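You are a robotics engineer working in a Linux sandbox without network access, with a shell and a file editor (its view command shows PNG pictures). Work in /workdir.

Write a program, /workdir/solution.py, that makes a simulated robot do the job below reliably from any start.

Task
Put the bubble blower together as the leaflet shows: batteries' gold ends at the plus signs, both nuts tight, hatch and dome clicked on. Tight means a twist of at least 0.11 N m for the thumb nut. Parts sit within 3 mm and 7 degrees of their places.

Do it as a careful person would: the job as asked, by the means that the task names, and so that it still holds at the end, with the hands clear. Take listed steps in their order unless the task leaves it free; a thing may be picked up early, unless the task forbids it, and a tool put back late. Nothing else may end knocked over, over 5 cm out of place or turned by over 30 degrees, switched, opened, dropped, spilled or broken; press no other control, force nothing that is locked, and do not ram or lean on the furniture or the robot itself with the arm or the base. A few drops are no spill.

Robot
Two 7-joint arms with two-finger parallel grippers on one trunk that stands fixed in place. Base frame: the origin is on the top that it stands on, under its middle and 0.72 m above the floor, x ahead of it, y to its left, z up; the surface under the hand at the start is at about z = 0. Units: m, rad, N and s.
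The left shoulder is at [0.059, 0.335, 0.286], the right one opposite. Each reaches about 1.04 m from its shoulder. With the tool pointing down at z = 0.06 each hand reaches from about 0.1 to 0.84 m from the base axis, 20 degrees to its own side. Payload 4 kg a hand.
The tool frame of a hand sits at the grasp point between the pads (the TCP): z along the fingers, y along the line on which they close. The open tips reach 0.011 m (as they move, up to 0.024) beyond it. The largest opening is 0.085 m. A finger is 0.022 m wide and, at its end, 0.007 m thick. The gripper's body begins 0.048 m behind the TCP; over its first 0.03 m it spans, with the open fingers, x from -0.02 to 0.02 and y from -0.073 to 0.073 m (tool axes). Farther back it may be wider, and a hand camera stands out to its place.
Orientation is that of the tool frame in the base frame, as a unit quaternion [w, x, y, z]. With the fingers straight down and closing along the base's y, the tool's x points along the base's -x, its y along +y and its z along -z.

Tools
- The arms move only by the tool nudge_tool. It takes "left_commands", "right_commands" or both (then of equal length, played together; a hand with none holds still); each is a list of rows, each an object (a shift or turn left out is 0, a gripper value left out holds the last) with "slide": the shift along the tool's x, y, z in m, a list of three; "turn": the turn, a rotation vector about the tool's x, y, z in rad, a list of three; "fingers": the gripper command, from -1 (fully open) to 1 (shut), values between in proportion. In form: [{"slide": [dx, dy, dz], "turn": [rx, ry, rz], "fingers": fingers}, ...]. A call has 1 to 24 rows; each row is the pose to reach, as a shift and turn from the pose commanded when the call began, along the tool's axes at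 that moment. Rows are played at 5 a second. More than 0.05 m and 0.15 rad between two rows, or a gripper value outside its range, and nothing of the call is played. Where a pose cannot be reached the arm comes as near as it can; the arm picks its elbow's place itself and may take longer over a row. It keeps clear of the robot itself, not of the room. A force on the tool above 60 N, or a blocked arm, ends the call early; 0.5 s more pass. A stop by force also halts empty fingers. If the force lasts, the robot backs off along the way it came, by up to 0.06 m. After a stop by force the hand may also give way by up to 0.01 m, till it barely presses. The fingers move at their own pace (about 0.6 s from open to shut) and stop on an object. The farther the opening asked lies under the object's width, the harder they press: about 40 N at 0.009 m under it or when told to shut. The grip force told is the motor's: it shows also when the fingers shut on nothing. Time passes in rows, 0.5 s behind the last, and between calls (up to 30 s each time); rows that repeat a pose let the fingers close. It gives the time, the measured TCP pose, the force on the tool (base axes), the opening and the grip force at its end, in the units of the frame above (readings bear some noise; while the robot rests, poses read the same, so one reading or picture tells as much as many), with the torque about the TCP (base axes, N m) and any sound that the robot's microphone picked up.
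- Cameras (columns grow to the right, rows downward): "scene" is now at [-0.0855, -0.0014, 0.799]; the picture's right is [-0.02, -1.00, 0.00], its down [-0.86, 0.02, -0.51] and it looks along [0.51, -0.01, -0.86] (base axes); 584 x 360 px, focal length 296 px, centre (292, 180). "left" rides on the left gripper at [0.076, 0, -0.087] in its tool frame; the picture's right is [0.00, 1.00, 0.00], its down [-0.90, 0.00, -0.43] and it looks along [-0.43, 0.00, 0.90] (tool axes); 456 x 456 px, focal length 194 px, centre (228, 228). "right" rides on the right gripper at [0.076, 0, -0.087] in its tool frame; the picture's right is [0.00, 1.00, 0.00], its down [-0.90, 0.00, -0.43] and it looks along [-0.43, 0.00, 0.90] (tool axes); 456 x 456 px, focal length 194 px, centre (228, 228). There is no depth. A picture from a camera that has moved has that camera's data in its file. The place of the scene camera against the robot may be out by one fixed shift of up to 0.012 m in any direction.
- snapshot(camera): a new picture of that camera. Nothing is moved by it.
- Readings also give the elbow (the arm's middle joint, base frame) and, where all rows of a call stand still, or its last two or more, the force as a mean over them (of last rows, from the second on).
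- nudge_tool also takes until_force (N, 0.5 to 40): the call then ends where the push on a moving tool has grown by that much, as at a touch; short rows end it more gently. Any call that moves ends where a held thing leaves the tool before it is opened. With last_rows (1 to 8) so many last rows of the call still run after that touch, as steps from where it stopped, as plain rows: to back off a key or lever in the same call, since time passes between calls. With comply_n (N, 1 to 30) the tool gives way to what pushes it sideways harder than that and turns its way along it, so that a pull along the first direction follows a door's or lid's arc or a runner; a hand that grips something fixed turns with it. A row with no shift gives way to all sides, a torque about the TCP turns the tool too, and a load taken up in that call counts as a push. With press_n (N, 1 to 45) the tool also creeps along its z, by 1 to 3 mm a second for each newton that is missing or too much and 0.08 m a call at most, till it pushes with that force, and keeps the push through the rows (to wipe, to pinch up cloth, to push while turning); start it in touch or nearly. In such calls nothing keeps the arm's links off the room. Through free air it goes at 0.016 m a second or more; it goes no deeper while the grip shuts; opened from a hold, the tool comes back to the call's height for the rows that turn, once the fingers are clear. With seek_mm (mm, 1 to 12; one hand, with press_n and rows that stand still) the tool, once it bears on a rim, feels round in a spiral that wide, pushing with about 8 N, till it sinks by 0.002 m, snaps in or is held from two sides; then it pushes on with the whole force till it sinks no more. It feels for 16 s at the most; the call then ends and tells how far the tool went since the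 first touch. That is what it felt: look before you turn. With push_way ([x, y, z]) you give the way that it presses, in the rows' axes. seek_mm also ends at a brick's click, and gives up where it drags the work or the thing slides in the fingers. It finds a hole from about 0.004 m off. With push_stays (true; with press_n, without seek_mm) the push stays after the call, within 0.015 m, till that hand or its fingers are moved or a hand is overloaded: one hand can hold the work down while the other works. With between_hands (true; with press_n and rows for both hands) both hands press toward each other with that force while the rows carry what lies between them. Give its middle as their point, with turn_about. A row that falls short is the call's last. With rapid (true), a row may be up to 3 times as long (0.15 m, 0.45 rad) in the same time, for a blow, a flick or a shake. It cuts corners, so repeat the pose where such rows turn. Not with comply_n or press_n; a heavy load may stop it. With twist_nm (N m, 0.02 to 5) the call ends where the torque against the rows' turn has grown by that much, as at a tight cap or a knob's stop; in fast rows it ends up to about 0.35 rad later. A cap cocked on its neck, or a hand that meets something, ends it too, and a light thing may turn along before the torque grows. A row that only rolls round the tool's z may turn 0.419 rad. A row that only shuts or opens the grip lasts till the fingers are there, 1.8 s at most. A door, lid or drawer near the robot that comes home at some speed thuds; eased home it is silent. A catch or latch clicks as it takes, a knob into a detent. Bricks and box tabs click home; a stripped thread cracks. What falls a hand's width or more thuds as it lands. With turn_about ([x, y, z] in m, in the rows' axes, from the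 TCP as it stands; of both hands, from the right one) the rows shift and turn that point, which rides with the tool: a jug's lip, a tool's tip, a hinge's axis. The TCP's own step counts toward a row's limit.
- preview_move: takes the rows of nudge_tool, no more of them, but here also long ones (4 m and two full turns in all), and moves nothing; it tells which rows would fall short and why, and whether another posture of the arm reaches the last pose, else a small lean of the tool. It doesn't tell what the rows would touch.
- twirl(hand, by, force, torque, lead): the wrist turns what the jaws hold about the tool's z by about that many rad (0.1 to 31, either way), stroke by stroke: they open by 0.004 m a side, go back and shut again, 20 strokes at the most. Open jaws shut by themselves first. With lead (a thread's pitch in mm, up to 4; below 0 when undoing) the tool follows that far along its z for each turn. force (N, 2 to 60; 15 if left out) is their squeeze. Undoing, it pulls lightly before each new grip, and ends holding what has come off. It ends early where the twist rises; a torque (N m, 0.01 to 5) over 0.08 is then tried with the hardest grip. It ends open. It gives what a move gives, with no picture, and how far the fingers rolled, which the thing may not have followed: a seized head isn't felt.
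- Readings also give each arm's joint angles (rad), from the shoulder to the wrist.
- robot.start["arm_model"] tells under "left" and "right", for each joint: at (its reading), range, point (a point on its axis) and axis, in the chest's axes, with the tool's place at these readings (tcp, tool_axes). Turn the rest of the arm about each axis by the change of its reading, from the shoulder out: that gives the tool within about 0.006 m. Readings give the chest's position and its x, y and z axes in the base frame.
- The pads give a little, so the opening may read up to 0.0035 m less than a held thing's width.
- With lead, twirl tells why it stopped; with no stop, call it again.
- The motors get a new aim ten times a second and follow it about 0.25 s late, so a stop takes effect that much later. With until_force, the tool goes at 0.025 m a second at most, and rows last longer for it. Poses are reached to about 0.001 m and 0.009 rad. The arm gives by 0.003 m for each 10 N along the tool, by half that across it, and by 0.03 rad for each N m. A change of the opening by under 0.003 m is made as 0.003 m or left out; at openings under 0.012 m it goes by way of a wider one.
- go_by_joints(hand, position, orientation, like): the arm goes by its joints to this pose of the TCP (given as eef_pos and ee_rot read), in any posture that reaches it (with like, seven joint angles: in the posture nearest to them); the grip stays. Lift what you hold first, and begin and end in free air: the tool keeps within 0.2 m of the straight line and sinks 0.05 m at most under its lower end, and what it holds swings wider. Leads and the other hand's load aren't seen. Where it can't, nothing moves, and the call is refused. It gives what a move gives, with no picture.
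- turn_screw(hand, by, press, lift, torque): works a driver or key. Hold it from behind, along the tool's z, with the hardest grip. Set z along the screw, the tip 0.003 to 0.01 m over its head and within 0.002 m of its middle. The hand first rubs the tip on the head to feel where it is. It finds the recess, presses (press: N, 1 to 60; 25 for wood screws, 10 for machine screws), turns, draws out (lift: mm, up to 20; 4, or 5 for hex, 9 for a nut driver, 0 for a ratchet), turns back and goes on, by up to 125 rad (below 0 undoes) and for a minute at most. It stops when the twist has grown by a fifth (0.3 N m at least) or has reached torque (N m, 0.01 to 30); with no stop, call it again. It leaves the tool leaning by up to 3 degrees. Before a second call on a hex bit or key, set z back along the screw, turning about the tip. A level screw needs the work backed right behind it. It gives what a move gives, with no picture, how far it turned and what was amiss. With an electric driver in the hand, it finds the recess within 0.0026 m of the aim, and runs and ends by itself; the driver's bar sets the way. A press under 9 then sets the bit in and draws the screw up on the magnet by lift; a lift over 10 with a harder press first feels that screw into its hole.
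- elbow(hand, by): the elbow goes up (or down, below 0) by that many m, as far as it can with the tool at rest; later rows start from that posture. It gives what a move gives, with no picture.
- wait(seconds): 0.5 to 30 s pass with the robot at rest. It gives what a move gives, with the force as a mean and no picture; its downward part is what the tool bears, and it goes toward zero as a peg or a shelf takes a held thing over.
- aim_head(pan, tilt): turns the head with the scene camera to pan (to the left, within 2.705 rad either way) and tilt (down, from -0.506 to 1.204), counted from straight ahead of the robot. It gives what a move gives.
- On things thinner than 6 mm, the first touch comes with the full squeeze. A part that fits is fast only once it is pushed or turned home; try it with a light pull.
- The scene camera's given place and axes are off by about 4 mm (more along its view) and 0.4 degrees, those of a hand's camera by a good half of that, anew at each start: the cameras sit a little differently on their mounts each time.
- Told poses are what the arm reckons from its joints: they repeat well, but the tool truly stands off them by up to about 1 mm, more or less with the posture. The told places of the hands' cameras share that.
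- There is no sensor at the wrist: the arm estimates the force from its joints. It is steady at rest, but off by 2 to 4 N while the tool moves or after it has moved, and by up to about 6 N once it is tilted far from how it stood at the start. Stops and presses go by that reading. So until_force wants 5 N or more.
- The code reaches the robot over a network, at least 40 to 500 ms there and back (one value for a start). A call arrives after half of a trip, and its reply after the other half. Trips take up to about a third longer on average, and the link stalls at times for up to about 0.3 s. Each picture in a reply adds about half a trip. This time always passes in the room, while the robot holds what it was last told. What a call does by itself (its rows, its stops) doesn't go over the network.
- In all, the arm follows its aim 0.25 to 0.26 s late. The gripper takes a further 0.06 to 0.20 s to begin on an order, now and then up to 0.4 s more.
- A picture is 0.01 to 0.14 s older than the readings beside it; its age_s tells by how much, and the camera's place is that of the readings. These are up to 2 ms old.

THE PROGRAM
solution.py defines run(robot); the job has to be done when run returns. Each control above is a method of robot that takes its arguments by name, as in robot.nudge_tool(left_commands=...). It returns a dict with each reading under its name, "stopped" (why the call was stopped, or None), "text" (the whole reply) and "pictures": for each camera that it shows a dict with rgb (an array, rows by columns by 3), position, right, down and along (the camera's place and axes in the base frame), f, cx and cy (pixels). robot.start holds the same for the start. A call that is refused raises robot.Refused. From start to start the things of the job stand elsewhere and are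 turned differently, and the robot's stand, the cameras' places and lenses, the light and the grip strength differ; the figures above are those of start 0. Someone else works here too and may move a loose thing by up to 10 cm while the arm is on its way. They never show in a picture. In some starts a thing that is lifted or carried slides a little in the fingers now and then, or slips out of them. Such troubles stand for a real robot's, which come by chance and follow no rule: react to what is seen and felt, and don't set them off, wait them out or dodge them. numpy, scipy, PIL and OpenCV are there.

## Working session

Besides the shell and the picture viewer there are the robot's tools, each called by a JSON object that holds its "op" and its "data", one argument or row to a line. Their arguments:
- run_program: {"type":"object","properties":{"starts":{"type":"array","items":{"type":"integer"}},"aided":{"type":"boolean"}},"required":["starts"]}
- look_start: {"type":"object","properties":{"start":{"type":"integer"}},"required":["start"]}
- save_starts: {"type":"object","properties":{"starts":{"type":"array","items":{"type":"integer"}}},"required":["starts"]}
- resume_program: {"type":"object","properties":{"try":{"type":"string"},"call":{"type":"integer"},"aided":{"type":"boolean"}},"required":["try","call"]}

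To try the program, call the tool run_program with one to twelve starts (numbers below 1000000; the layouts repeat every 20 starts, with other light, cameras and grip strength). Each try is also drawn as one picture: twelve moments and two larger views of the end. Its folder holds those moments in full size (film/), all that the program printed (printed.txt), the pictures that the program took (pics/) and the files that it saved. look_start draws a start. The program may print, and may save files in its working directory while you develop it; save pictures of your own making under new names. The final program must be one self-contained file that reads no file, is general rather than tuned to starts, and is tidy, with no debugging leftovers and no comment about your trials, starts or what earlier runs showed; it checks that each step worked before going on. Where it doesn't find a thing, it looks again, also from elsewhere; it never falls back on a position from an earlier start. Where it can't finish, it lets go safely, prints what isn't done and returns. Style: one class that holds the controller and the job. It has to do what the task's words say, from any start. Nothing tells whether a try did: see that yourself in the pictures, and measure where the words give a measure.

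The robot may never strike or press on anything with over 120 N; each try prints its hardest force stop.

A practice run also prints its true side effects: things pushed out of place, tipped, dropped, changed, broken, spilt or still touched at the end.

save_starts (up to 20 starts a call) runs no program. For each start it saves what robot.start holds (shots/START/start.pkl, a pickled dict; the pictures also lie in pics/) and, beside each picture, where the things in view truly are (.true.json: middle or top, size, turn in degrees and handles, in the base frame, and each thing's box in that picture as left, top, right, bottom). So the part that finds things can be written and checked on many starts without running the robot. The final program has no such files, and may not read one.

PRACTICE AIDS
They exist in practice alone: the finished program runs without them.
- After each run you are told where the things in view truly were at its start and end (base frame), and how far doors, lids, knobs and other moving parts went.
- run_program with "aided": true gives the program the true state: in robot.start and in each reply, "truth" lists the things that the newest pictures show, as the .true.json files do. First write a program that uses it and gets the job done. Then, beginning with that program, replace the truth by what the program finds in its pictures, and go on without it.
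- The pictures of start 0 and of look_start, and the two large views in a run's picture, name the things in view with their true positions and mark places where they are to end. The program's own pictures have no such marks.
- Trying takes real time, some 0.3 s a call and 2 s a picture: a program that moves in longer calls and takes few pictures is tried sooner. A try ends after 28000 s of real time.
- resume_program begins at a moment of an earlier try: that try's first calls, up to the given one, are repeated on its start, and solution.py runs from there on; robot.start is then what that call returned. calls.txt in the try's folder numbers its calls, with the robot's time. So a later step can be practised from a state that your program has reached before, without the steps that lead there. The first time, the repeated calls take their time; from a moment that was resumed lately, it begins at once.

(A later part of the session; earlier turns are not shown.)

```bash
cd /workdir && cat dev/arm.py dev/grips.py dev/devhooks.py
```

```text
# ---------------------------------------------------------------- the arms and their grippers

HANDS = ("left", "right")
DOWN = np.diag([-1.0, 1.0, -1.0, 1.0])
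EYE = shift(0.076, 0, -0.087) @ spin(y=-25.4 * DEG) @ spin(z=90 * DEG)  # a hand camera's told pose on its tool
WIDEST = 0.085
GIVE = 0.3 * MM  # how far the arm yields along the tool for each newton
LEAFLET_POINTS = np.array([(x, -0.205 - 0.5 * z, z) for x in np.arange(0.3, 0.77, 0.015) for z in np.arange(0, 0.29, 0.015)])
RIM_POINTS = np.vstack([np.linspace((*a, MAT_TOP), (*b, MAT_TOP), 250)
                        for a in MAT for b in ((MAT[0, 0], MAT[1, 1]), (MAT[1, 0], MAT[0, 1]))])


def upright(yaw, tilt=0.0):
    """The tool pointing down with its camera looking along yaw, and leaning that way by tilt."""
    return spin(z=yaw) @ spin(y=-tilt) @ DOWN


def viewpoint(point, distance, yaw, tilt):
    """The tool's pose that puts a point in the free upper part of its camera's picture."""
    pose = upright(yaw, tilt)
    return shift(*(point - apply(pose @ EYE, distance * unit(np.array([0, -0.35, 1]))))) @ pose


def lifted(tool, by):
    """The tool raised in the plane of its pads."""
    way = [0, 0, 1] - tool[2, 1] * tool[:3, 1]
    return shift(*(by * way / way[2])) @ tool


def read_arm(model, chest):
    return Bag(rest=np.array(model["at"]), limits=np.array(model["range"]), points=apply(chest, model["point"]),
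               axes=unit(np.array(model["axis"]) @ chest[:3, :3].T),
               tool=chest @ frame(model["tool_axes"], model["tcp"]))


def forward(arm, joints):
    """The tool's pose, and a point and the direction of each joint's axis."""
    pose, points, axes = np.eye(4), [], []
    for point, axis, angle in zip(arm.points, arm.axes, joints - arm.rest):
        points.append(pose[:3, :3] @ point + pose[:3, 3])
        axes.append(pose[:3, :3] @ axis)
        turn = spin(*(axis * angle))
        turn[:3, 3] = point - turn[:3, :3] @ point
        pose = pose @ turn
    return pose @ arm.tool, np.array(points), np.array(axes)


def follow(arm, joints, target, rounds=12):
    """The nearest joint angles that bring the tool to the target, and whether they do."""
    for _ in range(rounds):
        pose, points, axes = forward(arm, joints)
        error = np.r_[target[:3, 3] - pose[:3, 3], 0.3 * cv2.Rodrigues(target[:3, :3] @ pose[:3, :3].T)[0].ravel()]
        if np.linalg.norm(error) < MM:
            return joints, True
        jacobian = np.vstack([np.cross(axes, pose[:3, 3] - points).T, 0.3 * axes.T])
        step = jacobian.T @ np.linalg.solve(jacobian @ jacobian.T + 2e-4 * np.eye(6), error)
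        joints = joints + step * min(1, 0.5 / np.abs(step).max())
    return joints, False


def slack(arm, joints):
    """How far (rad) the joints are from their limits, elbow and wrist from straight, and the links from things."""
    points = forward(arm, joints)[1]
    links = np.linspace(points[[1, 3]], points[[3, 5]], 7).reshape(-1, 3)
    room = min(np.linalg.norm(links[:, None] - LEAFLET_POINTS[::3], axis=2).min(), links[:, 2].min())
    return min(*(joints - arm.limits[:, 0]), *(arm.limits[:, 1] - joints), joints[3] - 0.2, joints[5] - 0.08,
               10 * (room - 0.09))


def posture(arm, target):
    """The elbow-up joint angles for a pose of the tool, and their slack (below zero if out of reach)."""
    wrist = apply(target @ inverse(arm.tool), arm.points[5]) - arm.points[1]
    if np.linalg.norm(wrist) > np.linalg.norm(np.diff(arm.points[[1, 3, 5]], axis=0), axis=1).sum():
        return arm.rest, -1.0
    joints = np.array([0, 0.5, 0, 1.6, 0, 1.0, 0])
    joints[0] = math.atan2(wrist[1], wrist[0]) * arm.axes[0, 2]
    pose, _, axes = forward(arm, joints)
    joints[6] = swing_and_roll(pose, target)[1] * np.sign(axes[6] @ pose[:3, 2])
    joints, reached = follow(arm, joints, target)
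    joints[6] = wrap(joints[6])
    return joints, slack(arm, joints) if reached else -1.0


def swing_and_roll(start, end):
    """The turn from one pose to another, as a swing of the tool's z and a roll about it."""
    axis = np.cross(start[:3, 2], end[:3, 2])
    swing = unit(axis) * math.atan2(np.linalg.norm(axis), start[:3, 2] @ end[:3, 2])
    return swing, yaw_of(inverse(spin(*swing) @ start) @ end)


def line(start, end, step=0.045, laps=0):
    """Evenly spaced poses from start to end. Laps add whole turns to the roll."""
    swing, roll = swing_and_roll(start, end)
    roll += 2 * math.pi * laps
    way = end[:3, 3] - start[:3, 3]
    count = math.ceil(max(np.linalg.norm(way) / step, math.hypot(np.linalg.norm(swing), roll) / 0.135, 1))
    poses = []
    for share in np.arange(1, count + 1) / count:
        poses.append(spin(*(share * swing)) @ start @ spin(z=share * roll))
        poses[-1][:3, 3] = start[:3, 3] + share * way
    return poses


def tip_of(width):
    """How far the fingertips reach beyond the TCP at an opening."""
    return math.sqrt(0.0575 ** 2 - (width / 2 - 0.0057) ** 2) - 0.033


def gripper_boxes(width):
    """Boxes (low and high corner, tool's frame) round one half of the hand; the other half mirrors them."""
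    half, tip = width / 2 / MM, tip_of(width) / MM
    return MM * np.array([
        [(-11, half, tip - 38), (11, half + 8, tip)], [(-7.5, half, tip - 38), (7.5, half + 13.5, tip - 6)],
        [(-15, half - 1, tip - 60), (15, half + 18, tip - 36)], [(-15, half, -50), (15, half + 36, tip - 42)],
        [(-20, 0, -100), (20, 73, -48)], [(-54, 0, -125), (40, 40, -82)], [(40, 0, -130), (102, 18, -82)],
        [(-46, 0, -172), (88, 52, -125)], [(-48, 0, -360), (48, 48, -172)]])


def box_distance(boxes, points):
    """The least distance from the points to the boxes (0.03 at most), below zero if one lies inside."""
    near = points[((points > boxes[:, 0].min(0) - 0.03) & (points < boxes[:, 1].max(0) + 0.03)).all(1), None]
    beyond = np.maximum(boxes[:, 0] - near, near - boxes[:, 1])
    return (np.linalg.norm(np.maximum(beyond, 0), axis=2) + np.minimum(beyond.max(2), 0)).min(initial=0.03)


def clearance(tool, width, points):
    local = apply(inverse(tool), points)
    local[:, 1] = np.abs(local[:, 1])
    boxes = gripper_boxes(width)
    return min(box_distance(boxes[:2], local), box_distance(boxes[2:5], local), box_distance(boxes[5:], local))


def lowest(tool, width):
    """The height of the hand's lowest point."""
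    boxes = gripper_boxes(width)
    up = tool[2, :3] * [1, -np.sign(tool[2, 1]), 1]
    return tool[2, 3] + (boxes * up).min(1).sum(1).min()


def above_ground(tool, width):
    """Whether the fingers, and with more to spare the rest of the hand, are clear of the mat and the table."""
    boxes = gripper_boxes(width)
    corners = np.stack([boxes[:, ends, range(3)] for ends in itertools.product((0, 1), repeat=3)], 1)
    corners = apply(tool, np.hstack([corners, corners * [1, -1, 1]]))
    heights = (corners[..., 2] - MAT_TOP * inside(MAT, corners, -1.5 * MM)).min(1)
    return heights[:2].min() > 1.4 * MM and heights[2:].min() > 5 * MM


def tube(start, end, radius):
    """Points on a cylinder round a line."""
    length = np.linalg.norm(end - start)
    axes = np.linalg.svd((end - start)[None])[2]
    middles = np.linspace(start, end, 2 + int(length / 0.025))
    return (middles[:, None] + ring(radius, 14) @ axes[1:]).reshape(-1, 3)


def gripper_mesh(width):
    """What the fingers and their links hide from the hand's own camera."""
    half, tip = width / 2 / MM, tip_of(width) / MM
    links = np.array([(half - 0.5, tip - 38), (8, -70), (8, -100), (75, -100), (75, -60), (half + 34, tip - 41),
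                      (half + 14, tip - 37)])
    pad = np.array([(-11, -38), (11, -38), (11, -2), (9, 0), (-9, 0), (-11, -2)]) + [0, tip]
    solids = [block(30, 84, -100, -48, BLACK)]
    for side in (np.eye(4), spin(z=math.pi)):
        solids += [prism(pad, -half - 7.2, -half, SLATE, side @ spin(x=math.pi / 2)),
                   prism(rect(14, 6, 0, half + 10.2), tip - 38, tip - 6, BLACK, side),
                   prism(links, -14, 14, BLACK, side @ frame([(0, 1, 0), (0, 0, 1), (1, 0, 0)], (0, 0, 0)))]
    return build(solids)


# ---------------------------------------------------------------- ways of holding a part

LEANS = np.arange(-60, 46, 3) * DEG


def holds(mesh, tilt):
    """Poses of the tool in a part's frame that grip it for putting in, leaning about the line of closing."""
    for way in mesh.grips:
        for yaw, height in itertools.product(way.yaws, way.heights):
            corner = -np.sign(tilt) * min(1, abs(tilt) / 0.5) * 7 * MM
            pose = upright(yaw, tilt) @ shift(x=corner, z=4 * MM - tip_of(way.width))
            pose = shift(way.x, way.y, height - lowest(pose, way.width)) @ pose
            yield Bag(hold=pose, width=way.width, centre=np.array([way.x, way.y, height]),
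                      cost=abs(tilt) / (12 * DEG) + 0.15 * (height - way.heights[0]) / MM)


def askew(mesh, downs):
    """How far from upright the mesh is (rad) with each of these directions of its own pointing down."""
    if mesh.rolls == 0:
        return np.arcsin(np.minimum(1, np.abs(downs[..., 0])))
    return np.arccos(np.clip(-downs[..., 2] if mesh.rolls == 1 else np.abs(downs[..., 2]), -1, 1))


def releases(mesh, turn, places, width):
    """For a tool with this turn and each of these places on a part: the lean at which to set the part down,
    how askew it then lies, and the cost, which grows with that and with how far it has to tip and drop."""
    downs = np.column_stack([np.sin(LEANS), 0 * LEANS, np.cos(LEANS)]) @ turn.T
    nearness = downs @ mesh.rests.T
    left = askew(mesh, mesh.rests[nearness.argmax(1)])
    reach = np.array([2 * MM - lowest(upright(0, lean), width) for lean in LEANS])
    drops = np.maximum(0, places @ downs.T + reach - (mesh.corners @ downs.T).max(0))
    costs = 20 * left + np.arccos(np.minimum(1, nearness.max(1))) / (7 * DEG) + drops / (1.5 * MM) + (LEANS / 0.55) ** 2
    return LEANS[costs.argmin(1)], left[costs.argmin(1)], costs.min(1)


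def pinches_along(mesh, pose, pinch, turn):
    """The holds with one turn of the tool (the part's frame) whose pads cover enough of a pinch, cheapest first."""
    centre, tip = pinch.patch.mean(0), tip_of(pinch.width)
    patch = (pinch.patch - centre) @ turn
    steps = np.array([(x, 0, z - tip) for x in np.arange(-21, 22, 3) * MM for z in np.arange(-12, 16, 2) * MM])
    under = (np.abs(patch[:, 0] - steps[:, :1]) < 9.5 * MM) & (patch[:, 2] < steps[:, 2:] + tip - 1.5 * MM)
    places, cover = centre + steps @ turn.T, under.sum(1)
    feet = apply(pose, places)[:, 2] + lowest(frame((pose[:3, :3] @ turn).T, (0, 0, 0)), pinch.width)
    usable = (cover >= pinch.least) & (feet > 1.4 * MM)
    places, cover, under = places[usable], cover[usable], under[usable]
    lever = np.linalg.norm(((under @ pinch.patch / cover[:, None] - mesh.middle) @ turn)[:, ::2], axis=1)
    _, left, costs = releases(mesh, turn, places, pinch.width)
    costs += 4 * np.sqrt(pinch.least / cover) + lever / (6 * MM) + np.linalg.norm(steps[usable] + [0, 0, tip], axis=1) / 0.02
    return [Bag(hold=frame(turn.T, places[k]), width=pinch.width, centre=centre, cost=costs[k], askew=left[k])
            for k in np.argsort(costs)[:30]]


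def pinches(mesh, pose):
    """Holds that pick a part up however it lies and set it down more upright, grouped by the turn of the tool."""
    groups = []
    for pinch in mesh.pinches:
        for closing in np.vstack([pinch.ways, -pinch.ways]) @ pose[:3, :3].T:
            down = unit(closing[2] * closing - [0, 0, 1])
            for lean in LEANS[::5] if abs(closing[2]) < 0.6 else []:
                turn = pose[:3, :3].T @ np.column_stack([np.cross(closing, down), closing, down]) @ spin(y=-lean)[:3, :3]
                groups.append(pinches_along(mesh, pose, pinch, turn))
                for way in groups[-1]:
                    way.cost += (lean / 0.55) ** 2 + 6 * abs(closing[2])
    return sorted(filter(None, groups), key=lambda group: group[0].cost)

import pickle, time, traceback, os
TRUE = {"body": "bubble blower body", "cover": "bubble blower cover", "switch": "toy switch", "speaker": "toy speaker", "motor": "toy motor", "nozzle": "bubble nozzle", "tank": "soap tank", "pump": "soap pump", "trigger": "toy trigger", "fan": "fan wheel", "small gear": "small gear", "large gear": "large gear", "battery": "battery", "nut": "thumb nut", "dome": "gold dome", "hatch": "battery hatch"}
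np.set_printoptions(suppress=True, linewidth=200, legacy="1.25")
LOG = open("log.txt", "w")

class Dev(Assembler):
    shots, fits, last_truth = [], [], []
    def log(self, *a):
        print(f"[{self.state.get('t', 0):.0f}|{self.robot.n}]", *a, file=LOG, flush=True)
    def extra(self):
        return {k: v for k, v in self.state.items() if not k.startswith(("left_", "right_", "chest", "head")) and k not in ("t", "text", "pictures", "truth", "stopped") and "joints allow" not in k}
    def say(self, T):
        return f"{(T[:3, 3] * 1000).round(1)} yaw {yaw_of(T if T[2, 2] > 0 else T @ DOWN) / DEG:.1f} tilt {tilt_of(T if T[2, 2] > 0 else T @ DOWN) / DEG:.1f}"
    def seen(self, view, reply):
        view.n = len(self.shots)
        self.last_truth = reply.get("truth") or []
        self.shots.append(dict(picture=reply["pictures"][self.hand], hand=self.hand, tool=view.tool, width=self.width, truth=reply.get("truth"), call=self.robot.n, mount=self.mounts.get(self.hand)))
    def truth(self, name):
        b = [t for t in self.last_truth if t["name"] == TRUE["body"]]
        if not b: return ""
        B = shift(*b[0]["centre"]) @ spin(z=b[0]["yaw"] * DEG) @ shift(*-self.shapes["body"].middle)
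        return [((apply(inverse(B), t["centre"]) * 1000).round(1).tolist(), round(wrap(t["yaw"] - b[0]["yaw"], 360)), t["tilt"]) for t in self.last_truth if t["name"] == TRUE[name]]
    def show(self, label, views, mesh, pose, others, *extra):
        self.log("  ", label, mesh.name, f"#{views[-1].n if views else None}/{len(views)}", self.say(pose), *[round(e, 2) if isinstance(e, float) else e for e in extra])
        self.fits.append(dict(label=label, views=[v.n for v in views], name=mesh.name, pose=pose, others=[(getattr(m, 'name', None), p) for m, p in others], extra=extra))
    def found(self, find, finds, views):
        c = middle_of(find)
        T = [t for v in views for t in self.shots[v.n]["truth"] or [] if t["name"] == TRUE[find.mesh.name]]
        t = min(T, key=lambda t: np.linalg.norm(c - t["centre"]), default=None)
        rest = sorted(((round(f.score), round(tilt_of(f.pose) / DEG)) for f in finds if f.mesh is find.mesh and f is not find and np.linalg.norm(middle_of(f) - c) < 0.015 and differ(f.mesh, f.pose, find.pose) > 0.4), reverse=True)[:2]
        self.show("found", best_views(views, c, 0.02), find.mesh, find.pose, self.others(find), find.share, round(find.score), rest, find.step, t and f"err {((c - t['centre']) * 1000).round(1)} true tilt {t['tilt']} yaw {t['yaw']}")
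    def trace(self):
        traceback.print_exc(file=LOG)
    def snap(self):
        keep = {k: v for k, v in vars(self).items() if k not in ("robot", "shapes", "things", "body", "load", "state", "checkpoints", "shots", "fits")}
        return pickle.dumps(dict(things=[(t.mesh.name, {k: v for k, v in vars(t).items() if k != 'mesh'}) for t in self.things], vars=keep, state={k: v for k, v in self.state.items() if k != "pictures"}))
    def restore(self, robot, blob):
        c = pickle.loads(blob)
        self.robot, self.shapes, self.load, self.state = robot, catalogue(), None, c["state"]
        vars(self).update(c["vars"])
        self.things = [Bag(mesh=self.shapes[n], **v) for n, v in c["things"]]
        self.body = [t for t in self.things if t.mesh.name in ("body", "closed toy")][0]
    def checkpoint(self, step):
        self.checkpoints[self.robot.n] = self.snap()
        self.log("CHECKPOINT", step, LEAFLET[step][0], "cpu", round(time.process_time()))
        if step >= STOP: raise SystemExit
        pass
    def save(self):
        pickle.dump(dict(shots=self.shots, fits=self.fits, checkpoints=self.checkpoints), open("shots.pkl", "wb"))
    if QUICK:
      def tighten(self):
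        self.load = None
        return True

class Counter:
    def __init__(self, robot, n=0): self.r, self.n, self.start, self.Refused = robot, n, robot.start, robot.Refused
    def __getattr__(self, k):
        def call(**kw):
            r = getattr(self.r, k)(**kw); self.n += 1
            for key in r:
                if "sound" in key or "heard" in key: print(f"[{r.get('t', 0):.0f}|{self.n}] SOUND", k, key, r[key], file=LOG, flush=True)
            return r
        return call

def run(robot):
    t0, c0 = time.time(), time.process_time()
    try:
        if RESUME:
            job = Dev.__new__(Dev); job.checkpoints = {}
            job.restore(Counter(robot, RESUME[1]), RESUME[2])
            job.work = job.assemble
        else:
            job = Dev(Counter(robot)); job.checkpoints = {}
        if EXPERIMENT: job.work = lambda: experiment(job)
        job.run()
        end = "end"
    except SystemExit:
        end = "halted"
    except Exception as e:
        traceback.print_exc(file=LOG); end = repr(e)
    LOG.flush()
    job.save()
    print(end, "sim", round(job.state["t"]), "wall", round(time.time() - t0), "cpu", round(time.process_time() - c0))
```

```bash
cd /workdir && sed -n 1,400p dev/job.py
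```

```text
# ---------------------------------------------------------------- the job

SWEEP = [(0.52, -0.07, 0), (0.68, -0.07, 15), (0.84, -0.05, 32), (0.84, 0.12, 38), (0.67, 0.13, 22), (0.52, 0.15, 8),
         (0.36, 0.15, 0), (0.19, 0.15, -15), (0.19, -0.07, -22), (0.36, -0.07, -10)]
TURNS = np.array([0, 30, -30, 60, -60, 90, -90, 135, -135, 180]) * DEG
THREAD_PITCH = 0.8
SNUG, TIGHT, JUST_TIGHT = 0.08, 0.15, 0.125
MOST_TRIES = 24


def middle_of(thing):
    return apply(thing.pose, thing.mesh.middle)


def overlap(one, other):
    """Whether two things claim the same room."""
    depths = [box_distance(a.mesh.box[None], apply(inverse(a.pose), [middle_of(b)])) for a, b in ((one, other), (other, one))]
    return min(depths) < 2 * MM


class Assembler:
    """Finds the parts of the bubble blower and puts them together as the leaflet shows.

    A thing has a mesh, a pose and the leaflet's step that it fulfils (None while it is loose). The body's step
    is the last one that is sealed inside it.
    """

    def __init__(self, robot):
        self.robot = robot
        chest = frame(robot.start["chest axes"], robot.start["chest position"])
        self.arms = {hand: read_arm(robot.start["arm_model"][hand], chest) for hand in HANDS}
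        self.shapes = catalogue()
        self.body = Bag(mesh=self.shapes["body"], pose=np.eye(4), step=-1)
        self.things, self.leads, self.shunned = [], [], []
        self.hand, self.load, self.heard = None, None, ""
        self.tools, self.mounts = {}, {}
        self.offsets = {hand: (told_pose(robot.start["pictures"][hand]) @ inverse(EYE))[:3, 3] - robot.start[hand + "_eef_pos"]
                        for hand in HANDS}
        self.note(robot.start)

    # ------------------------------------------------------------ moving

    def note(self, reply):
        """Takes in a reply's readings, and notices a load that has slipped out."""
        self.state = reply
        self.heard += str(reply.get("heard") or "")
        for hand in HANDS:
            w, x, y, z = reply[hand + "_ee_rot"]
            axes = Rotation.from_quat([x, y, z, w]).as_matrix().T
            self.tools[hand] = frame(axes, reply[hand + "_eef_pos"] + self.offsets[hand])
        self.carry()
        if self.load and (self.width < self.load.width - 4 * MM or "left the tool" in str(reply["stopped"])):
            self.log("SLIP", self.load.thing.mesh.name, self.say(self.load.thing.pose))  # dev
            self.lose(self.load.thing)
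            self.load = None

    def carry(self):
        if self.load:
            self.load.thing.pose = self.tool @ self.load.pose

    @property
    def tool(self):
        return self.tools[self.hand]

    @property
    def width(self):
        return self.state[self.hand + "_width"]

    def joints(self, hand):
        return np.array(self.state[hand + "_joint angles"])

    def play(self, poses, width=None, **options):
        """Plays poses of the working hand as rows. Tells whether all of them ran and the load, if any, is still held."""
        load = self.load
        fingers = {} if width is None else {"fingers": float(np.clip(1 - 2 * width / WIDEST, -1, 1))}
        for batch in np.array_split(poses, math.ceil(len(poses) / 24)):
            steps = [step_of(inverse(self.tool) @ pose).tolist() for pose in batch]
            rows = [{"slide": step[:3], "turn": step[3:], **fingers} for step in steps]
            self.note(self.robot.nudge_tool(**{self.hand + "_commands": rows}, **options))
            if self.state["stopped"] or self.load is not load:
                self.log("stopped", self.state["stopped"])  # dev
                return False
        return True

    def glide(self, target, step=0.02, **options):
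        return self.play(line(self.tool, target, step), **options)

    def set_fingers(self, width):
        self.play([self.tool], width)

    def obstacles(self, hand, without=None):
        """Points on the things, the mat's rim and the leaflet, and on widened hulls of the trunk and the other arm."""
        skipped = (without, self.load and self.load.thing)
        clouds = [apply(thing.pose, thing.mesh.cloud) for thing in self.things
                  if not any(thing is other for other in skipped)]
        clouds += [tube(np.zeros(3), np.array([0, 0, 0.08]), 0.06), tube(np.zeros(3), np.array([0, 0, 0.8]), 0.045)]
        for name, arm in self.arms.items():
            tool, points, _ = forward(arm, self.joints(name))
            chain = [points[0] * [1, 1, 0], points[1]]
            if name != hand:
                chain += [points[3], points[5], tool[:3, 3]] if name != self.hand else [points[1] + [0, 0, 0.4]]
            clouds += [tube(a, b, 0.07) for a, b in zip(chain, chain[1:])]
        return np.vstack(clouds + [RIM_POINTS, LEAFLET_POINTS])

    def room_at(self, tool, width, points):
        """The clearance of the working hand and of what it holds."""
        room = min(clearance(tool, width, points), self.foot_at(tool, width) - 2 * MAT_TOP)
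        if self.load:
            local = apply(inverse(tool @ self.load.pose), points)
            room = min(room, box_distance(self.load.thing.mesh.box[None], local))
        return room

    def foot_at(self, tool, width):
        """The height of the lowest point of the working hand or of what it holds."""
        foot = lowest(tool, width)
        return min(foot, apply(tool @ self.load.pose, self.load.thing.mesh.corners)[:, 2].min()) if self.load else foot

    def runs(self, poses):
        """Whether the working arm can follow these poses from where it stands."""
        arm, joints = self.arms[self.hand], self.joints(self.hand)
        needed = min(0.03, slack(arm, joints) - 0.02)
        for pose in poses:
            joints, reached = follow(arm, joints, pose)
            if not reached or slack(arm, joints) < needed:
                return False
        return True

    def route(self, target, width):
        """Legs up, across and down that keep the hand and its load clear of everything, or None."""
        points, start = self.obstacles(self.hand), self.tool
        widths = {round(self.width, 3), round(width, 3)}
        step = 0.03 if self.load else 0.048
        long_way = -1 if swing_and_roll(start, target)[1] > 0 else 1
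        centre = np.array([0.4, 0.4 * self.arms[self.hand].points[0, 1]])
        for detour, level in itertools.product((False, True), (0.044, 0.052, 0.062, 0.075, 0.1, 0.15)):
            first, last = [raised(pose, max(0, level - self.foot_at(pose, width))) for pose in (start, target)]
            ends = [first.copy(), last.copy()]
            for pose in ends if detour else []:
                pose[:3, 3] = *centre, max(first[2, 3], last[2, 3])
            for laps in (0, long_way):
                across = line(*ends, step, laps)
                if detour:
                    across = line(first, ends[0], step) + across + line(ends[1], last, step)
                probes = [pose for a, b in zip([first] + across, across) for pose in line(a, b, 0.016)]
                legs = [line(start, first, 0.02) if first[2, 3] > start[2, 3] + 2 * MM else [], across,
                        line(last, target, 0.02) if last[2, 3] > target[2, 3] + 2 * MM else []]
                if self.runs(sum(legs, [])) and all(self.room_at(pose, opening, points) > 7 * MM
                                                    for pose in probes for opening in widths):
                    return legs
        return None

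    def straighten(self):
        """Brings a drifted elbow back up. An empty arm that has swung over goes by its joints, high above the table."""
        hand = self.hand
        self.note(self.robot.elbow(hand=hand, by=0.3))
        swung = abs(self.joints(hand)[2]) > 1.4 or self.joints(hand)[5] < 0
        if swung and not self.load and self.glide(raised(self.tool, 0.36 - self.tool[2, 3]), 0.045):
            self.log("untwist", self.joints(hand).round(2))  # dev
            self.note(self.robot.go_by_joints(hand=hand, position=self.state[hand + "_eef_pos"],
                                              orientation=self.state[hand + "_ee_rot"],
                                              like=posture(self.arms[hand], self.tool)[0].tolist()))

    def travel(self, targets, width=None):
        """Takes the working hand to the first of these poses that has a route, setting its fingers on the way.
        Tells whether it got there."""
        load, joints = self.load, self.joints(self.hand)
        targets = list(itertools.islice(targets, 3))
        drifted = abs(joints[2]) > 0.6 and abs(joints[1]) > 0.2 or joints[5] < 0
        for afresh, target in itertools.product((True,) if drifted else (False, True), targets):
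            if afresh and target is targets[0]:
                self.log("elbow", joints.round(2), drifted)  # dev
                self.straighten()
            legs = self.load is load and self.route(target, self.width if width is None else width)
            if legs:
                break
        else:
            self.log("no route", [self.say(target) for target in targets])  # dev
            return False
        up, across, down = legs
        if up and not self.play(up):
            return False
        if self.load and len(across) > 2:
            across = line(self.tool, across[0], 0.016) + across[1:-1] + line(across[-2], across[-1], 0.016)
        if self.play(across + (across[-1:] + down if down else []), width):
            miss = step_of(inverse(self.tool) @ target)
            self.log("MISS", miss.round(3), self.joints(self.hand)) if np.linalg.norm(miss[:3]) > 5 * MM or np.linalg.norm(miss[3:]) > 2 * DEG else None  # dev
            return np.linalg.norm(miss[:3]) < 5 * MM and np.linalg.norm(miss[3:]) < 2 * DEG
        return False

    def park(self):
        side = np.sign(self.arms[self.hand].points[0, 1])
        spots = [shift(0.48, 0.55 * side, 0.36) @ upright(side * yaw * DEG) for yaw in (40, 80, 120)]
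        if not any(self.travel(spots[k:], WIDEST) for k in range(3)):
            raise RuntimeError(f"the {self.hand} hand cannot get out of the way")

    def use(self, hand):
        """Makes this the working hand, with the other one out of the way."""
        if hand != self.hand:
            self.hand = HANDS[1 - HANDS.index(hand)]
            self.park()
            self.hand = hand

    # ------------------------------------------------------------ looking

    def look(self):
        """A view from the working hand. The camera's told place gives the tool's pose more finely than the readings
        do, so these are offset to agree with it."""
        reply = self.robot.snapshot(camera=self.hand)
        view = make_view(reply["pictures"][self.hand], self.mounts.get(self.hand, np.eye(4)))
        view.tool = view.told @ inverse(EYE)
        self.log("offset", (self.offsets[self.hand] * 1e3).round(1), ((view.tool - self.tool)[:3, 3] * 1e3).round(1))  # dev
        self.offsets[self.hand] += 0.4 * (view.tool - self.tool)[:3, 3]
        self.tools[self.hand] = view.tool
        view.screens = [(gripper_mesh(self.width), view.tool), (FIXTURES, np.eye(4))]
        self.carry()
        self.seen(view, reply)  # dev
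        return view

    def look_from(self, targets):
        """A list with the view from the first of these poses that the hand gets to; empty if there is none."""
        return [self.look()] if self.travel(targets, None if self.load else WIDEST) else []

    def aims(self, place, point):
        """Poses of the tool that put its camera at a place, with a point in the free part of the picture."""
        points = self.obstacles(self.hand)
        for turn, tilt in sorted(itertools.product(TURNS, np.array([0, 15, -15, 30, 45]) * DEG),
                                 key=lambda option: abs(option[0]) + 3 * abs(option[1])):
            pose = upright(yaw_of(self.tool @ DOWN) + turn, tilt)
            pose = shift(*(place - apply(pose, EYE[:3, 3]))) @ pose
            right, down, along = apply(inverse(pose @ EYE), point)
            if abs(right) < 0.75 * along and -0.85 * along < down < 0 and self.strain(self.hand, pose, WIDEST, points, 0.01):
                yield pose

    def circle(self, point, count=4, height=0.165):
        """Views of a point from several sides, the first from well round from where the camera is."""
        views, camera = [], apply(self.tool, EYE[:3, 3])
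        for x, y in ring(0.08, 4, phase=math.atan2(*(camera - point)[1::-1]) + 135 * DEG):
            if len(views) < count:
                views += self.look_from(self.aims(point + [x, y, height], point))
        return views

    def tours(self):
        """Sets of views in which to search: the whole bench from above, then each part of it from all sides."""
        yield sum((self.look_from([viewpoint(np.array([x, y, 0.0]), 0.27, 0, tilt * DEG)]) for x, y, tilt in SWEEP), [])
        if self.things:
            yield self.circle(middle_of(self.body))
        for x, y in itertools.product((0.2, 0.42, 0.64, 0.84), (-0.08, 0.2)):
            yield self.circle(np.array([x, y, 0.02]), height=0.2)

    def around(self, point, radius, without=None):
        """The things near a ball, which may hide what is in it or stand behind that."""
        return [(thing.mesh, thing.pose) for thing in self.things if thing is not without
                and np.linalg.norm((middle_of(thing) - point)[:2]) < radius + thing.mesh.radius + 0.03]

    def others(self, thing):
        return self.around(middle_of(thing), thing.mesh.radius, thing)

    # ------------------------------------------------------------ keeping track of the body

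    def place_body(self, pose):
        moved, self.body.pose = pose @ inverse(self.body.pose), pose
        for thing in self.things:
            if thing.step is not None and thing is not self.body:
                thing.pose = moved @ thing.pose

    def refit_body(self, views, sigmas=spread(3, 1, 0.2, 1.5), rounds=COARSE):
        pose, share = fit(views, self.body.mesh, self.body.pose, sigmas, self.others(self.body), rounds)
        self.show("body", views, self.body.mesh, pose, self.others(self.body), share, self.say(inverse(self.body.pose) @ pose))  # dev
        if share > 0.55:
            self.place_body(pose)
        return share > 0.55

    def find_body(self, tours):
        """Finds the body in the first set of views that shows it, and gives that set."""
        for views in tours:
            for view in views:
                explain(view, [(thing.mesh, thing.pose) for thing in self.things if thing.step is None])
            find = max(locate_shell(views, self.body.mesh, [MAT_TOP]), key=lambda find: find.share, default=None)
            self.log("find body", find and (self.say(find.pose), round(find.share, 2)))  # dev
            if find and find.share > 0.5:
                self.place_body(rested(find.mesh, find.pose))
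                return views
        raise RuntimeError("the body is nowhere to be seen")

    def refind_body(self, views):
        self.find_body(itertools.chain([views], map(self.circle, [middle_of(self.body)]), self.tours()))

    def calibrate(self):
        """Looks at the body from several sides to find how the working hand's camera sits on its mount."""
        body, arm = self.body, self.arms[self.hand]
        for _ in range(3):
            views, point = [], middle_of(body)
            outward = math.atan2(*(point - arm.points[0])[1::-1])
            for turn, tilt, aside in ((30, 20, 0.07), (45, 15, -0.07), (185, -5, 0.07), (200, -12, -0.07)):
                target = viewpoint(point, 0.2, outward + np.sign(arm.points[0, 1]) * turn * DEG, tilt * DEG)
                target = shift(*(0.05 * target[:3, 0] * [-1, -1, 0])) @ target @ shift(y=aside)
                for _ in range(6):
                    if posture(arm, target)[1] < 0.1:
                        target = shift(*(0.025 * unit((arm.points[0] - point) * [1, 1, 0]))) @ target
                views += self.look_from([target])
            views += self.circle(point, 4 - len(views))
            pose, mount, share = fit_mount(views, body.mesh, raised(body.pose, MAT_TOP - body.pose[2, 3]),
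                                           spread(4, 0.3, 0.1, 2), self.others(body))
            self.log("mount", self.hand, len(views), self.say(mount), round(share, 2))  # dev
            self.show("cal", views, body.mesh, pose, self.others(body))  # dev
            if len(views) > 1 and share > 0.55:
                self.mounts[self.hand] = mount
                return self.place_body(pose)
            self.refind_body(views)
        raise RuntimeError("the body does not show clearly")

    # ------------------------------------------------------------ keeping track of the parts

    def steps_left(self):
        done = [thing.step for thing in self.things]
        return [step for step in range(self.body.step + 1, len(LEAFLET)) if step not in done]

    def loose(self, name):
        """The loose things of a kind, the one nearest to the body first."""
        return sorted((thing for thing in self.things if thing.mesh.name == name and thing.step is None),
                      key=lambda thing: np.linalg.norm(middle_of(thing) - middle_of(self.body)))

    def missing(self):
        """The kinds of which more are needed than are known."""
        names = [LEAFLET[step][0] for step in self.steps_left()]
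        return [name for name in self.shapes if names.count(name) > len(self.loose(name))]

    def lose(self, thing):
        """Forgets a thing, but for a lead to where it was."""
        self.things = [other for other in self.things if other is not thing]
        self.leads.append(np.r_[middle_of(thing)[:2], 0.012 + 0.3 * thing.mesh.radius])

    def sits(self, thing, step, slop=2.6 * MM):
        """Whether a thing is in the place of one of the leaflet's steps."""
        (name, place), mesh = LEAFLET[step], thing.mesh
        offset = righted(mesh, inverse(self.body.pose @ place) @ thing.pose)
        twist = wrap(yaw_of(offset), 2 * math.pi / mesh.seats) if mesh.seats < 3 else 0
        return (name == mesh.name and np.linalg.norm(apply(offset, mesh.middle) - mesh.middle) < slop
                and max(tilt_of(offset), abs(twist)) < 5.5 * DEG)

    def file(self, thing, pose):
        """Notes a thing's measured pose, and the step that it fulfils by lying there."""
        thing.pose = pose
        thing.step = next((step for step in range(COVER_STEP + 1) if self.sits(thing, step)), None)
        if thing.step is None:
            thing.pose = rested(thing.mesh, pose)

    def confirm(self, thing, views):
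        """Measures a thing anew if the views show its place well. Loses it if it is not there."""
        mesh, others = thing.mesh, self.others(thing)
        views = best_views(views, middle_of(thing), min(mesh.radius, 0.04), 3, 0.6)
        if len(views) > 1 and paint_share(views, mesh, thing.pose, others)[0] > 400:
            pose, share = fit(views, mesh, thing.pose, spread(1.5, 1.5, 2, 5), others, COARSE if thing.step is None else FINE)
            self.show("confirm", views, mesh, pose, others, share, paint_share(views, mesh, pose, others)[1], self.say(inverse(thing.pose) @ pose))  # dev
            if share > 0.48 and paint_share(views, mesh, pose, others)[1] > 0.25:
                self.file(thing, pose)
            else:
                self.log("NOT CONFIRMED", mesh.name)  # dev
                self.lose(thing)

    def discover(self, views, names):
        """Looks in the views for things of these kinds, lying in any way."""
        known = [] if names == ["cover"] else [(thing.mesh, thing.pose) for thing in self.things]
        relief, finds = relief_of(known), []
        for view in views:
            explain(view, known)
        for mesh in map(self.shapes.get, names):
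            if mesh.name == "cover":
                finds += locate_shell(views, mesh, (MAT_TOP, 0.02, 0.04))
            else:
                for spot in likely_spots(views, mesh, relief, 5):
                    finds += locate(views, mesh, spot, relief, self.around(spot, mesh.radius))
        for find in sorted(finds, key=lambda find: -find.score):
            taken = any(overlap(find, thing) for thing in self.things if max(thing.mesh.radius, find.mesh.radius) < 0.1)
            if find.share > 0.52 and find.score > 25 and find.mesh.name in self.missing() and not taken:
                self.file(find, find.pose)
                self.things.append(find)
                self.found(find, finds, views)  # dev

    def take_stock(self, views):
        """Checks the known things against the views, and looks in them for those that are missing."""
        if not views:
            return
        if "cover" in self.missing():
            self.discover(views, ["cover"])
        body = self.body
        near = best_views(views, middle_of(body), 0.04, 3, 0.6)
        if paint_share(near, body.mesh, body.pose, self.others(body))[0] > 12000 and not self.refit_body(near):
            self.refind_body(views)
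        for thing in self.things:
            if thing is not body and (thing.step is None or thing.step < COVER_STEP):
                self.confirm(thing, views)
        for grey in (False, True):
            names = [name for name in self.missing() if name != "cover" and is_grey(self.shapes[name].paints[0]) == grey]
            if names:
                self.discover(views, names)
        if not self.missing():
            self.leads = []
```

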